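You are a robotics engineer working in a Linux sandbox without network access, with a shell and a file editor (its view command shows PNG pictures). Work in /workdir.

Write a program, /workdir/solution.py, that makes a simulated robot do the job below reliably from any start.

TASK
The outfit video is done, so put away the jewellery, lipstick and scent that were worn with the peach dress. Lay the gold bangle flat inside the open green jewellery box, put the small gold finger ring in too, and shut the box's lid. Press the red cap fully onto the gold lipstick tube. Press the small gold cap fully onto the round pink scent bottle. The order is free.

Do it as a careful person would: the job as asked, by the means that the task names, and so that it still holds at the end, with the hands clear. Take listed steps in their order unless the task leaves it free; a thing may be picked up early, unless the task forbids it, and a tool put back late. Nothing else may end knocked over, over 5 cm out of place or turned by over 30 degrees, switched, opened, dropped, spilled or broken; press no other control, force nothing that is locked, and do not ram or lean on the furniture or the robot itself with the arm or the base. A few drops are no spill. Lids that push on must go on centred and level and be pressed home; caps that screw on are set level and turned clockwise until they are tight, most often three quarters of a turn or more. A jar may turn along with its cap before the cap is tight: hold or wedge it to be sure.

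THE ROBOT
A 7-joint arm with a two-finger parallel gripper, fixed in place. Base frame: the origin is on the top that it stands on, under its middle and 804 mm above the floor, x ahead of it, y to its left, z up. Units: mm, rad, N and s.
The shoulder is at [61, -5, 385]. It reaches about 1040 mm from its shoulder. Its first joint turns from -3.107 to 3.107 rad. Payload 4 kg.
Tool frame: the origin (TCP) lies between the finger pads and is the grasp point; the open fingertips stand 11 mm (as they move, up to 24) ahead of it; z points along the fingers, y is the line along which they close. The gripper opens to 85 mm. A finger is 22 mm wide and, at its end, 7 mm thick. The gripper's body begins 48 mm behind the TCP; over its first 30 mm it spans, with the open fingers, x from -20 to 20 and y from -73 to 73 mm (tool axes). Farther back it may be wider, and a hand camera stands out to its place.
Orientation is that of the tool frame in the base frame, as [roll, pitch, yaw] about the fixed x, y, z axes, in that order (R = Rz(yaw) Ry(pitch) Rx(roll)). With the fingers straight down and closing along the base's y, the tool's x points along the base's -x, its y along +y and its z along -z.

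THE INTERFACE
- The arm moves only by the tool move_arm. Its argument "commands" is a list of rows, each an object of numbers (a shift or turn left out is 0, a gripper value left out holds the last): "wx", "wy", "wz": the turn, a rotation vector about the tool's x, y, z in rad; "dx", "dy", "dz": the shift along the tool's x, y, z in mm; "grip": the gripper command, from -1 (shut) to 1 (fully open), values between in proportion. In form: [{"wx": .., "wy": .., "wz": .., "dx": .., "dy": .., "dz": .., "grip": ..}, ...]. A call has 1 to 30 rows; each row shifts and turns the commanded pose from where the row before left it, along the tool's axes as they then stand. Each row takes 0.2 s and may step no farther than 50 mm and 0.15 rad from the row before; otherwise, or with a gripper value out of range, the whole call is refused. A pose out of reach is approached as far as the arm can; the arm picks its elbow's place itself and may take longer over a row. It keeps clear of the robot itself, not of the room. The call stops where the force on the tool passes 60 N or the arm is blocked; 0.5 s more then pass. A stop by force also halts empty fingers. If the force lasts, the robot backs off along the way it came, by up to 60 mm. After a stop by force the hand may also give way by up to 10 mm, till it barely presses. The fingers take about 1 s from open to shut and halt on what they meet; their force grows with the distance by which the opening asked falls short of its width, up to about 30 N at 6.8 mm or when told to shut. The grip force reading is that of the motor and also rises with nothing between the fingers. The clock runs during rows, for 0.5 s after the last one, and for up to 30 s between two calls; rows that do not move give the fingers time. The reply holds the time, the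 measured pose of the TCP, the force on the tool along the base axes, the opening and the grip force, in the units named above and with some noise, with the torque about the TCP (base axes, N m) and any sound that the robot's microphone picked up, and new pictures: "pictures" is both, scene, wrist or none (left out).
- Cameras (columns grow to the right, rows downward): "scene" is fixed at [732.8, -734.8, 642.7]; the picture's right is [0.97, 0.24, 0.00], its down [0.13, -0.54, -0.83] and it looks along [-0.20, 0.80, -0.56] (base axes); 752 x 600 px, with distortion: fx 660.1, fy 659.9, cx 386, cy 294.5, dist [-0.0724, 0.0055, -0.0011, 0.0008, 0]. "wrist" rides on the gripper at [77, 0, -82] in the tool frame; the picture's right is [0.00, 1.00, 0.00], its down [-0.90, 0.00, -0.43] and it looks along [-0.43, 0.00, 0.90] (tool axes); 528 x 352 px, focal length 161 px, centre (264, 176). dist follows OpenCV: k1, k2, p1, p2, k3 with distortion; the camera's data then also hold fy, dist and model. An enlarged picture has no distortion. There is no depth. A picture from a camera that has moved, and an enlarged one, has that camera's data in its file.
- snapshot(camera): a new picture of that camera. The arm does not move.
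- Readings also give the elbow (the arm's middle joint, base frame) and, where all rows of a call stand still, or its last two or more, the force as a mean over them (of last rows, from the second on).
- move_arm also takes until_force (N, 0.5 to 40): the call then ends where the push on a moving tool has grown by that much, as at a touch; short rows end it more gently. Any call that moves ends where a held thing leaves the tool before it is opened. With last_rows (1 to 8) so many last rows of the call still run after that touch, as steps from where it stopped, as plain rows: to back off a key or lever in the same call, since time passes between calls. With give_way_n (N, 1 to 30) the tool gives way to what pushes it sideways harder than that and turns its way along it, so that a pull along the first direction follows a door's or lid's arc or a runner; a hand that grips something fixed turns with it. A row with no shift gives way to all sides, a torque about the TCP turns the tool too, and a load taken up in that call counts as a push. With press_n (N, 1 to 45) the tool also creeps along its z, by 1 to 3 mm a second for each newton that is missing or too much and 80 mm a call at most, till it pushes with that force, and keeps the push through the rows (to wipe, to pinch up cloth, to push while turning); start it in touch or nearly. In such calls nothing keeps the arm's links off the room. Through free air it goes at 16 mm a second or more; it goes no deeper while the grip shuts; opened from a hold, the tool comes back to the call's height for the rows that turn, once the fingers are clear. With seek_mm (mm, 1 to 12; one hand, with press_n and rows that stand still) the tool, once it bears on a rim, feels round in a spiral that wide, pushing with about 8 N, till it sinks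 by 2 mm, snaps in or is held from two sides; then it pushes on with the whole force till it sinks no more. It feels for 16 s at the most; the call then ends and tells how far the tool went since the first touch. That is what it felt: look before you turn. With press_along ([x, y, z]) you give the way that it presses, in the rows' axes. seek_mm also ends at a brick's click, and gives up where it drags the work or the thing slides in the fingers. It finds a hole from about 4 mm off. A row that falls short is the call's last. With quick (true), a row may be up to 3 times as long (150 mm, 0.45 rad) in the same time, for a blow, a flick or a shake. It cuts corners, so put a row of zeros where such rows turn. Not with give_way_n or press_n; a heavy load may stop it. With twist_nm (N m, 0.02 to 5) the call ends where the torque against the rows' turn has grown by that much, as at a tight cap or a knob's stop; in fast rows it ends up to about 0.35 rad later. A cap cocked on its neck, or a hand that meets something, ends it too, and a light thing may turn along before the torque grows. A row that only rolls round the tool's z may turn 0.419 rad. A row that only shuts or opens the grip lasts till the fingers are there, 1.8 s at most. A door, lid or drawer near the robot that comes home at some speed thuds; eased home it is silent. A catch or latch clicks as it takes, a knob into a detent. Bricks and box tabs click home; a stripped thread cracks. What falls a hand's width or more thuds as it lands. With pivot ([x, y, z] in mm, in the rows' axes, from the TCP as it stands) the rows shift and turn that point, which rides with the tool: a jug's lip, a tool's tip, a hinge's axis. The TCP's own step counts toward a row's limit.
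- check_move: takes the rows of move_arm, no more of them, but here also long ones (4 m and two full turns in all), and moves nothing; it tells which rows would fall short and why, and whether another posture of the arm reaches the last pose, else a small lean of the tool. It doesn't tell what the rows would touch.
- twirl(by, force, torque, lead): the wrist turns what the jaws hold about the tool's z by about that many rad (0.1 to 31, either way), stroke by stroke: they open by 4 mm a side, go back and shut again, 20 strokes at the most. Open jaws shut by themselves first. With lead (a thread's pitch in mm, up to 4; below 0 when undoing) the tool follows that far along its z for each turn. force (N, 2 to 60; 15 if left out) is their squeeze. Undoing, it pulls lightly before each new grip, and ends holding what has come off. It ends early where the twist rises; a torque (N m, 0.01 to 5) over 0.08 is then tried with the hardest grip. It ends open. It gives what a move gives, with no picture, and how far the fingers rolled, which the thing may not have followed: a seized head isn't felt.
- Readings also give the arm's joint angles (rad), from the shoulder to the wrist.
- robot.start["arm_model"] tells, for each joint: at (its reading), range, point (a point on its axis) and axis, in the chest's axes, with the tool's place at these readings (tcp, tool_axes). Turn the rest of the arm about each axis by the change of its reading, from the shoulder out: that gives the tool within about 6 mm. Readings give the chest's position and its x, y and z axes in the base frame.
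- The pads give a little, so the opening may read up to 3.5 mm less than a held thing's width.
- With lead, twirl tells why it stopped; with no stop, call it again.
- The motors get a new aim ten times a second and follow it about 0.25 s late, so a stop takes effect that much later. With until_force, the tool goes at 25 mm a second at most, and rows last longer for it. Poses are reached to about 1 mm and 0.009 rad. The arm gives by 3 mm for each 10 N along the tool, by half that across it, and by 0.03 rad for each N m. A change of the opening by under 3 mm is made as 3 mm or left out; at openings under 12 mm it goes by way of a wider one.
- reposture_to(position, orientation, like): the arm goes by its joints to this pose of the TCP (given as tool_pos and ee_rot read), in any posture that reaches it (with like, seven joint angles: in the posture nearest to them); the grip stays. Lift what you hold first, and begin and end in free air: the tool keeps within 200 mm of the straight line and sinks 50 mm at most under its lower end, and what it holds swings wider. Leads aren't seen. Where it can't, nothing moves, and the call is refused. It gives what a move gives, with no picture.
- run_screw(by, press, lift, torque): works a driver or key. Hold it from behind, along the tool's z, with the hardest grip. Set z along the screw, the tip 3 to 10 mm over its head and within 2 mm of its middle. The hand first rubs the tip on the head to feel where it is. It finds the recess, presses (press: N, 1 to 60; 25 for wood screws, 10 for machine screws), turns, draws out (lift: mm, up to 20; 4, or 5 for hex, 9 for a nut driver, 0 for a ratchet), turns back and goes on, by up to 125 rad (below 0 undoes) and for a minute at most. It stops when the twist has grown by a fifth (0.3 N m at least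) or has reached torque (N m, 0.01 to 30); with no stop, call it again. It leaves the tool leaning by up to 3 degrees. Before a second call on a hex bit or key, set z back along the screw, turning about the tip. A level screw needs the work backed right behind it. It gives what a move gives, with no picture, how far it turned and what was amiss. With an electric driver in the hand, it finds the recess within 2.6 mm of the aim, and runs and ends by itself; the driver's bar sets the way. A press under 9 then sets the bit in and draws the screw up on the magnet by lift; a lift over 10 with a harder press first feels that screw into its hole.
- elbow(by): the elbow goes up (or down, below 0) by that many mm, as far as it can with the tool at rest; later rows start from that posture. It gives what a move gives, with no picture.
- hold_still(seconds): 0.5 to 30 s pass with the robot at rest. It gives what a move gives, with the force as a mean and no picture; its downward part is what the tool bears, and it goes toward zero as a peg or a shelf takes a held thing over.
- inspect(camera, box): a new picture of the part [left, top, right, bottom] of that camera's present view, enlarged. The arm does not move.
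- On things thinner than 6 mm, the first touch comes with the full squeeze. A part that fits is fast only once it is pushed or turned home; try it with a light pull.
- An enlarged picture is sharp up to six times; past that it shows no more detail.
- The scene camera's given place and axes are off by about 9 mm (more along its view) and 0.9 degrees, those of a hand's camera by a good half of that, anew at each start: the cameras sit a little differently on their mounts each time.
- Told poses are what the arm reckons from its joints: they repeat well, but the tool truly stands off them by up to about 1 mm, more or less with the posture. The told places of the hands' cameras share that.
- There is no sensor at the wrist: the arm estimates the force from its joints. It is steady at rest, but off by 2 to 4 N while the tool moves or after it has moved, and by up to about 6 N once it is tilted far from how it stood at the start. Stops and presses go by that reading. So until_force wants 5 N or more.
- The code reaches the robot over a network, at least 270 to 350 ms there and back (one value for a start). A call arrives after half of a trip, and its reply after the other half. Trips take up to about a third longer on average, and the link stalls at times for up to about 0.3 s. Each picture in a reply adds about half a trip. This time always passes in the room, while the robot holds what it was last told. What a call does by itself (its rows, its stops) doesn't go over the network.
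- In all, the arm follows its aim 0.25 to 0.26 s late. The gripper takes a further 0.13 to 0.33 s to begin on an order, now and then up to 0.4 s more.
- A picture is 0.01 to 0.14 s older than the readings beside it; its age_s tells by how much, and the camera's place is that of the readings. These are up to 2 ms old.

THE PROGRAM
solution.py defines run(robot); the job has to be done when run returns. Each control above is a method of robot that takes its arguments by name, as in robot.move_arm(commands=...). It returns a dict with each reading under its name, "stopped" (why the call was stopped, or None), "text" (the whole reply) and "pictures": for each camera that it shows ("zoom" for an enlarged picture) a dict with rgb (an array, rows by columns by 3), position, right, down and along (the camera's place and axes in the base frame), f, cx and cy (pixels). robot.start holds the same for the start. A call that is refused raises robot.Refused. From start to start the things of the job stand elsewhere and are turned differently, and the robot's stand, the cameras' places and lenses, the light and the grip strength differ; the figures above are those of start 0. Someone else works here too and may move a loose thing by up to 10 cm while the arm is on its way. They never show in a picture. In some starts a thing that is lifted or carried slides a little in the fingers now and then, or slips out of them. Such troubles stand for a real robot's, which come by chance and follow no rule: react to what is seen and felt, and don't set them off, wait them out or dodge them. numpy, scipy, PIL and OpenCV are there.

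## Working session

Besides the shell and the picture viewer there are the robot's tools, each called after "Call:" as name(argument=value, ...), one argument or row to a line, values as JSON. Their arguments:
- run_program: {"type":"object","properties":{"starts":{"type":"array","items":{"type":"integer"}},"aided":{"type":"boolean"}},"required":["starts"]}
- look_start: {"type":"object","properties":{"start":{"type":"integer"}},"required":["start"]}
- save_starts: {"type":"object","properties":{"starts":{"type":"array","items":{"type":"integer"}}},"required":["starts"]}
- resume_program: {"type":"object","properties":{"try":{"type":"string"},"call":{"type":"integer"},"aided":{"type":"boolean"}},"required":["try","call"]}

Start 0 reads:
time: 0.0
tool_pos: [444.7, 248.8, 367.1]
ee_rot: [3.142, 0.0, 3.142]
ft_force: [0.0, 0.0, 0.0]
wrist_torque: [0.0, 0.0, 0.0]
grip_width: 85.1
grasp_force: 0.1
joint angles: [0.269, 0.429, -0.454, 1.485, 0.192, 1.271, 2.396]
elbow: [228.0, 40.0, 768.0]
chest position: [0.0, 0.0, 384.5]
chest axes: [[1.0, 0.0, 0.0], [0.0, 1.0, 0.0], [0.0, 0.0, 1.0]]
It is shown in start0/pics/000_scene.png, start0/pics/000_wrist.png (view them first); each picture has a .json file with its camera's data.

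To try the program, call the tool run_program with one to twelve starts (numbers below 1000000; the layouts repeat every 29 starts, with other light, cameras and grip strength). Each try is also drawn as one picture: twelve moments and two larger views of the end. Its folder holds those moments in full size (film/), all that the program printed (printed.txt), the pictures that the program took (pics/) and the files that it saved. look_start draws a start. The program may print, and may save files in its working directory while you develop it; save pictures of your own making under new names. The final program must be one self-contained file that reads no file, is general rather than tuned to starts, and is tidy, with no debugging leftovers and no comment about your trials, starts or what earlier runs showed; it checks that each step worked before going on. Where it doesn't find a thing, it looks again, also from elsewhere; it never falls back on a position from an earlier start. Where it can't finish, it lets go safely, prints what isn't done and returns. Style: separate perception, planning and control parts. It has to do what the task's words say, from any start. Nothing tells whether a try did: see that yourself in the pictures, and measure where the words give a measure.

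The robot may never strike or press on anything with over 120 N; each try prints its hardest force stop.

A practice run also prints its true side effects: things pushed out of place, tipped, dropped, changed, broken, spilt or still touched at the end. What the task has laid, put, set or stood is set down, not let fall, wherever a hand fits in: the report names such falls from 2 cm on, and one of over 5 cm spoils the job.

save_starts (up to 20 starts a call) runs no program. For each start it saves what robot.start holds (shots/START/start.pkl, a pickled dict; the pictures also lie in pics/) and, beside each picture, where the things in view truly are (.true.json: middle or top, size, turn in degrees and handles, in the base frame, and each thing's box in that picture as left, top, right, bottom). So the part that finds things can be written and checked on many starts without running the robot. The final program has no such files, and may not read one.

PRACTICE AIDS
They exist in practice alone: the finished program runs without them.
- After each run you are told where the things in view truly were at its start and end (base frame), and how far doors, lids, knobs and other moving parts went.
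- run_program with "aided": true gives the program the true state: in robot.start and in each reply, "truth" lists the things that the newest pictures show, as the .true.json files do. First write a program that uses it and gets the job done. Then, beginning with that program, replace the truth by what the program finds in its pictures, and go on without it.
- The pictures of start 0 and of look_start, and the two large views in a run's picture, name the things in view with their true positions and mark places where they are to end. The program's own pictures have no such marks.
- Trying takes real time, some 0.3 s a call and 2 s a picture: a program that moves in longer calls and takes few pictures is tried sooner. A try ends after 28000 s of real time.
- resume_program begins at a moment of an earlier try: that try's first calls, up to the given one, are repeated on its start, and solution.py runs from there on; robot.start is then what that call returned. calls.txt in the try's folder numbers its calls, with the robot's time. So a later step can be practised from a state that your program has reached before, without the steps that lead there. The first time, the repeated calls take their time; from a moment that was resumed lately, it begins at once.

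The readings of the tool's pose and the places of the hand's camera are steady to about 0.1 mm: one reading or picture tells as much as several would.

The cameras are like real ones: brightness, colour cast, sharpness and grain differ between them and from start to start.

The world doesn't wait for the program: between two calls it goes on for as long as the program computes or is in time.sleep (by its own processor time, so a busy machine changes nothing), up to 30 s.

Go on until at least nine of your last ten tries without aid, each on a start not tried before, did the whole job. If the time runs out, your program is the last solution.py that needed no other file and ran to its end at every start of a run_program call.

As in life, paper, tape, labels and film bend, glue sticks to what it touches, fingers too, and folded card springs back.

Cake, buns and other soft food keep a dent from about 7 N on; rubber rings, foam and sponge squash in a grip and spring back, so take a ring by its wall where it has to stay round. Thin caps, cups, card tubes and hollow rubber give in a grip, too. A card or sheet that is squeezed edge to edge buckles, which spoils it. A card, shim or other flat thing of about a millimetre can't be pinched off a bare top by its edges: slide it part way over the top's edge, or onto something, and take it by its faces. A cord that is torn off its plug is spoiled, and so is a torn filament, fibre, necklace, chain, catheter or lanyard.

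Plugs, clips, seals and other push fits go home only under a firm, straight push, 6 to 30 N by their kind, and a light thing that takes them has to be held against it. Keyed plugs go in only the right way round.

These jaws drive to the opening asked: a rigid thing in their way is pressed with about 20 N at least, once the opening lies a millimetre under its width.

```bash
cd /workdir; ls -laR . | head -50; cat start0/pics/*.json; nproc; python3 -c "import cv2, scipy, numpy; print(cv2.__version__, scipy.__version__, numpy.__version__)"; python3 --version
```

```text
.:
total 16
drwxr-xr-x  4 agent agent 4096 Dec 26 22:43 .
drwxr-xr-x 22 root  root  4096 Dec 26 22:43 ..
drwxr-xr-x  2 agent agent 4096 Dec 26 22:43 pics
drwxr-xr-x  3 agent agent 4096 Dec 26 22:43 start0

./pics:
total 8
drwxr-xr-x 2 agent agent 4096 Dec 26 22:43 .
drwxr-xr-x 4 agent agent 4096 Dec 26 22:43 ..

./start0:
total 12
drwxr-xr-x 3 agent agent 4096 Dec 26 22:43 .
drwxr-xr-x 4 agent agent 4096 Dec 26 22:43 ..
drwxr-xr-x 2 agent agent 4096 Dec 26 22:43 pics

./start0/pics:
total 872
drwxr-xr-x 2 agent agent   4096 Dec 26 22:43 .
drwxr-xr-x 3 agent agent   4096 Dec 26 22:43 ..
-rw-r--r-- 1 agent agent    273 Jan  1  1970 000_scene.json
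-rw-r--r-- 1 agent agent 582604 Jan  1  1970 000_scene.png
-rw-r--r-- 1 agent agent    193 Jan  1  1970 000_wrist.json
-rw-r--r-- 1 agent agent 288651 Jan  1  1970 000_wrist.png
{"position": [732.8, -734.8, 642.7], "right": [0.9713, 0.238, 0.0], "down": [0.1333, -0.5437, -0.8286], "along": [-0.1972, 0.8048, -0.5598], "f": 660.1, "cx": 386.0, "cy": 294.5, "fy": 659.9, "dist": [-0.0724, 0.0055, -0.0011, 0.0008, 0], "model": "radial", "age_s": 0.071}{"position": [368.6, 248.9, 448.5], "right": [-0.0001, 1.0, -0.0004], "down": [0.9027, 0.0003, 0.4301], "along": [0.4301, -0.0003, -0.9027], "f": 160.7, "cx": 264.0, "cy": 176.0, "age_s": 0.04}2
4.12.0 1.16.1 2.3.5
Python 3.13.15
```

View /workdir/start0/pics/000_scene.png

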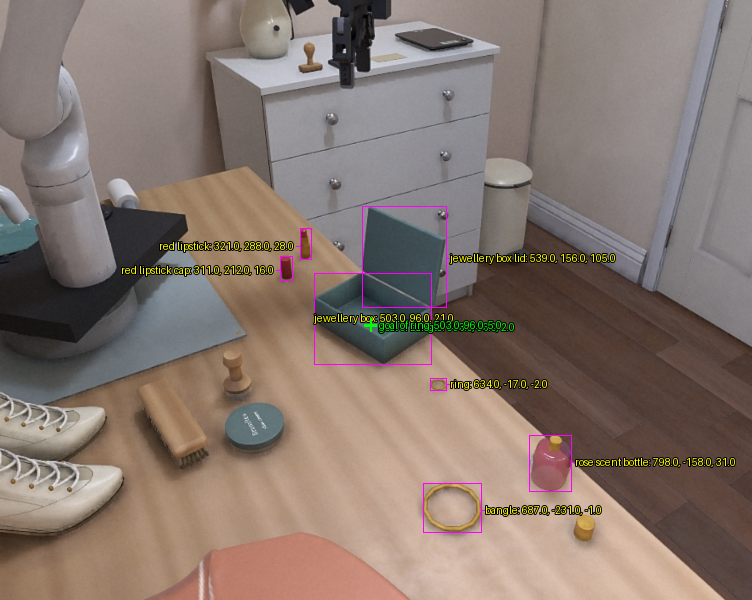

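View /workdir/start0/pics/000_wrist.png

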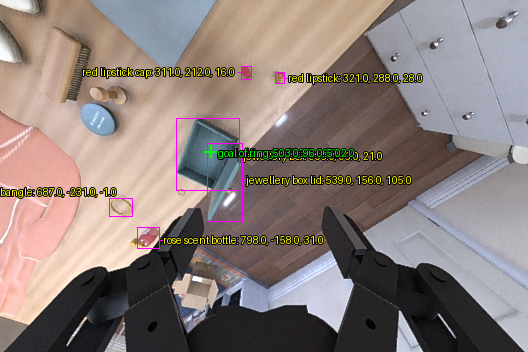

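Call:
save_starts(
  starts=[0,1,2,3,4,5,6,7,8,9,10,11,12,13,14,15,16,17,18,19],
)

```text
shots/0: start.pkl, pics/000_scene.true.json, pics/000_wrist.true.json
shots/1: start.pkl, pics/000_scene.true.json, pics/000_wrist.true.json
shots/2: start.pkl, pics/000_scene.true.json, pics/000_wrist.true.json
shots/3: start.pkl, pics/000_scene.true.json, pics/000_wrist.true.json
shots/4: start.pkl, pics/000_scene.true.json, pics/000_wrist.true.json
shots/5: start.pkl, pics/000_scene.true.json, pics/000_wrist.true.json
shots/6: start.pkl, pics/000_scene.true.json, pics/000_wrist.true.json
shots/7: start.pkl, pics/000_scene.true.json, pics/000_wrist.true.json
shots/8: start.pkl, pics/000_scene.true.json, pics/000_wrist.true.json
shots/9: start.pkl, pics/000_scene.true.json, pics/000_wrist.true.json
shots/10: start.pkl, pics/000_scene.true.json, pics/000_wrist.true.json
shots/11: start.pkl, pics/000_scene.true.json, pics/000_wrist.true.json
shots/12: start.pkl, pics/000_scene.true.json, pics/000_wrist.true.json
shots/13: start.pkl, pics/000_scene.true.json, pics/000_wrist.true.json
shots/14: start.pkl, pics/000_scene.true.json, pics/000_wrist.true.json
shots/15: start.pkl, pics/000_scene.true.json, pics/000_wrist.true.json
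shots/16: start.pkl, pics/000_scene.true.json, pics/000_wrist.true.json
shots/17: start.pkl, pics/000_scene.true.json, pics/000_wrist.true.json
shots/18: start.pkl, pics/000_scene.true.json, pics/000_wrist.true.json
shots/19: start.pkl, pics/000_scene.true.json, pics/000_wrist.true.json
```

```bash
cd /workdir; ls -R shots/0; cat shots/0/pics/*.true.json; python3 -c "
import pickle
d=pickle.load(open('shots/0/start.pkl','rb'))
for k,v in d.items():
    if k=='pictures':
        for c,p in v.items():
            print(c,{a:(b.shape if a=='rgb' else b) for a,b in p.items()})
    else: print(k,':',v)
"
```

```text
shots/0:
pics
start.pkl

shots/0/pics:
000_scene.json
000_scene.png
000_scene.true.json
000_wrist.json
000_wrist.png
000_wrist.true.json
{"time_s": 0.0, "things": [{"name": "bangle", "centre": [687.0, -231.0, -1.0], "size": [75.0, 75.0, 8.0], "yaw": -5.0, "tilt": 0, "foot_top_z": [-5.0, 3.0], "box": [423, 483, 481, 532]}, {"name": "jewellery box", "top": [503.0, 96.0, 2.0], "size": [92.0, 140.0], "yaw": 60.0}, {"name": "ring", "centre": [634.0, -17.0, -2.0], "size": [28.0, 24.0, 5.0], "yaw": 100.0, "tilt": 0, "foot_top_z": [-5.0, 1.0], "box": [430, 378, 446, 390]}, {"name": "jewellery box", "centre": [503.0, 96.0, 21.0], "size": [110.0, 160.0, 50.0], "yaw": 60.0, "tilt": 0, "foot_top_z": [-4.0, 46.0], "box": [314, 273, 431, 364]}, {"name": "jewellery box lid", "centre": [539.0, 156.0, 105.0], "moves": "turns", "axis": [-0.86, 0.51, 0.0], "pivot": [531.0, 144.0, 47.0], "now": 100.0, "shut_open": [0.0, 100.0], "box": [362, 206, 446, 307]}, {"name": "red lipstick", "centre": [321.0, 288.0, 28.0], "size": [19.0, 19.0, 63.0], "yaw": -140.0, "tilt": 0, "foot_top_z": [-4.0, 59.0], "box": [300, 228, 311, 259]}, {"name": "rose scent bottle", "centre": [798.0, -158.0, 31.0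], "size": [48.0, 48.0, 69.0], "yaw": 97.0, "tilt": 0, "foot_top_z": [-4.0, 65.0], "box": [529, 435, 571, 491]}, {"name": "red lipstick cap", "centre": [311.0, 212.0, 16.0], "size": [19.0, 19.0, 40.0], "yaw": 135.0, "tilt": 0, "foot_top_z": [-4.0, 36.0], "box": [280, 256, 292, 280]}]}{"time_s": 0.0, "things": [{"name": "bangle", "centre": [687.0, -231.0, -1.0], "size": [75.0, 75.0, 8.0], "yaw": -5.0, "tilt": 0, "foot_top_z": [-5.0, 3.0], "box": [109, 198, 132, 216]}, {"name": "jewellery box", "top": [503.0, 96.0, 2.0], "size": [92.0, 140.0], "yaw": 60.0}, {"name": "ring", "centre": [634.0, -17.0, -2.0], "size": [28.0, 24.0, 5.0], "yaw": 100.0, "tilt": 0, "foot_top_z": [-5.0, 1.0]}, {"name": "jewellery box", "centre": [503.0, 96.0, 21.0], "size": [110.0, 160.0, 50.0], "yaw": 60.0, "tilt": 0, "foot_top_z": [-4.0, 46.0], "box": [176, 118, 239, 190]}, {"name": "jewellery box lid", "centre": [539.0, 156.0, 105.0], "moves": "turns", "axis": [-0.86, 0.51, 0.0], "pivot": [531.0, 144.0, 47.0], "now": 100.0, "shut_open": [0.0, 100.0], "box": [207, 143, 242, 221]}, {"name": "red lipstick", "centre": [321.0, 288.0, 28.0], "size": [19.0, 19.0, 63.0], "yaw": -140.0, "tilt": 0, "foot_top_z": [-4.0, 59.0], "box": [275, 72, 284, 83]}, {"name": "rose scent bottle", "centre": [798.0, -158.0, 31.0], "size": [48.0, 48.0, 69.0], "yaw": 97.0, "tilt": 0, "foot_top_z": [-4.0, 65.0], "box": [137, 227, 159, 248]}, {"name": "red lipstick cap", "centre": [311.0, 212.0, 16.0], "size": [19.0, 19.0, 40.0], "yaw": 135.0, "tilt": 0, "foot_top_z": [-4.0, 36.0], "box": [241, 66, 251, 79]}]}stopped : None
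text : time: 0.0
tool_pos: [444.7, 248.8, 367.1]
ee_rot: [3.142, 0.0, 3.142]
ft_force: [0.0, 0.0, 0.0]
wrist_torque: [0.0, 0.0, 0.0]
grip_width: 85.1
grasp_force: 0.1
joint angles: [0.269, 0.429, -0.454, 1.485, 0.192, 1.271, 2.396]
elbow: [228.0, 40.0, 768.0]
chest position: [0.0, 0.0, 384.5]
chest axes: [[1.0, 0.0, 0.0], [0.0, 1.0, 0.0], [0.0, 0.0, 1.0]]
time : 0.0
tool_pos : [444.7, 248.8, 367.1]
ee_rot : [3.142, 0.0, 3.142]
ft_force : [0.0, 0.0, 0.0]
wrist_torque : [0.0, 0.0, 0.0]
grip_width : 85.1
grasp_force : 0.1
joint angles : [0.269, 0.429, -0.454, 1.485, 0.192, 1.271, 2.396]
elbow : [228.0, 40.0, 768.0]
chest position : [0.0, 0.0, 384.5]
chest axes : [[1.0, 0.0, 0.0], [0.0, 1.0, 0.0], [0.0, 0.0, 1.0]]
scene {'position': array([ 732.8, -734.8,  642.7]), 'right': array([0.9713, 0.238 , 0.    ]), 'down': array([ 0.1333, -0.5437, -0.8286]), 'along': array([-0.1972,  0.8048, -0.5598]), 'f': 660.1, 'cx': 386.0, 'cy': 294.5, 'fy': 659.9, 'dist': array([-0.0724,  0.0055, -0.0011,  0.0008,  0.    ]), 'model': 'radial', 'age_s': 0.071, 'rgb': (600, 752, 3)}
wrist {'position': array([368.6, 248.9, 448.5]), 'right': array([-1.e-04,  1.e+00, -4.e-04]), 'down': array([9.027e-01, 3.000e-04, 4.301e-01]), 'along': array([ 4.301e-01, -3.000e-04, -9.027e-01]), 'f': 160.7, 'cx': 264.0, 'cy': 176.0, 'age_s': 0.04, 'rgb': (352, 528, 3)}
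arm_model : {'at': [0.26913, 0.42987, -0.45466, 1.48597, 0.19268, 1.27043, 2.39669], 'range': [[-3.05433, 3.05433], [-2.19911, 2.19911], [-3.05433, 3.05433], [0.03491, 2.53073], [-3.05433, 3.05433], [-2.04204, 2.04204], [-3.05433, 3.05433]], 'point': [[60.0, 0.0, -128.3], [61.4, -5.2, 0.0], [147.6, 12.0, 191.3], [228.2, 40.1, 383.7], [370.6, 179.9, 323.2], [444.8, 248.7, 291.8], [444.7, 248.8, 124.3]], 'axis': [[0.0, 0.0, 1.0], [-0.2659, 0.964, 0.0], [-0.4017, -0.1108, -0.909], [-0.6237, 0.76, 0.183], [-0.7022, -0.6475, 0.296], [-0.6779, 0.7352, 0.0], [0.0001, 0.0, 1.0]], 'slides': [False, False, False, False, False, False, False], 'tcp': [444.7, 248.8, -17.7], 'tool_axes': [[-1.0, -0.0001, 0.0001], [-0.0001, 1.0, 0.0], [-0.0001, 0.0, -1.0]]}
```

Call:
save_starts(
  starts=[20,21,22,23,24,25,26,27,28],
)

```text
shots/20: start.pkl, pics/000_scene.true.json, pics/000_wrist.true.json
shots/21: start.pkl, pics/000_scene.true.json, pics/000_wrist.true.json
shots/22: start.pkl, pics/000_scene.true.json, pics/000_wrist.true.json
shots/23: start.pkl, pics/000_scene.true.json, pics/000_wrist.true.json
shots/24: start.pkl, pics/000_scene.true.json, pics/000_wrist.true.json
shots/25: start.pkl, pics/000_scene.true.json, pics/000_wrist.true.json
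shots/26: start.pkl, pics/000_scene.true.json, pics/000_wrist.true.json
shots/27: start.pkl, pics/000_scene.true.json, pics/000_wrist.true.json
shots/28: start.pkl, pics/000_scene.true.json, pics/000_wrist.true.json
```

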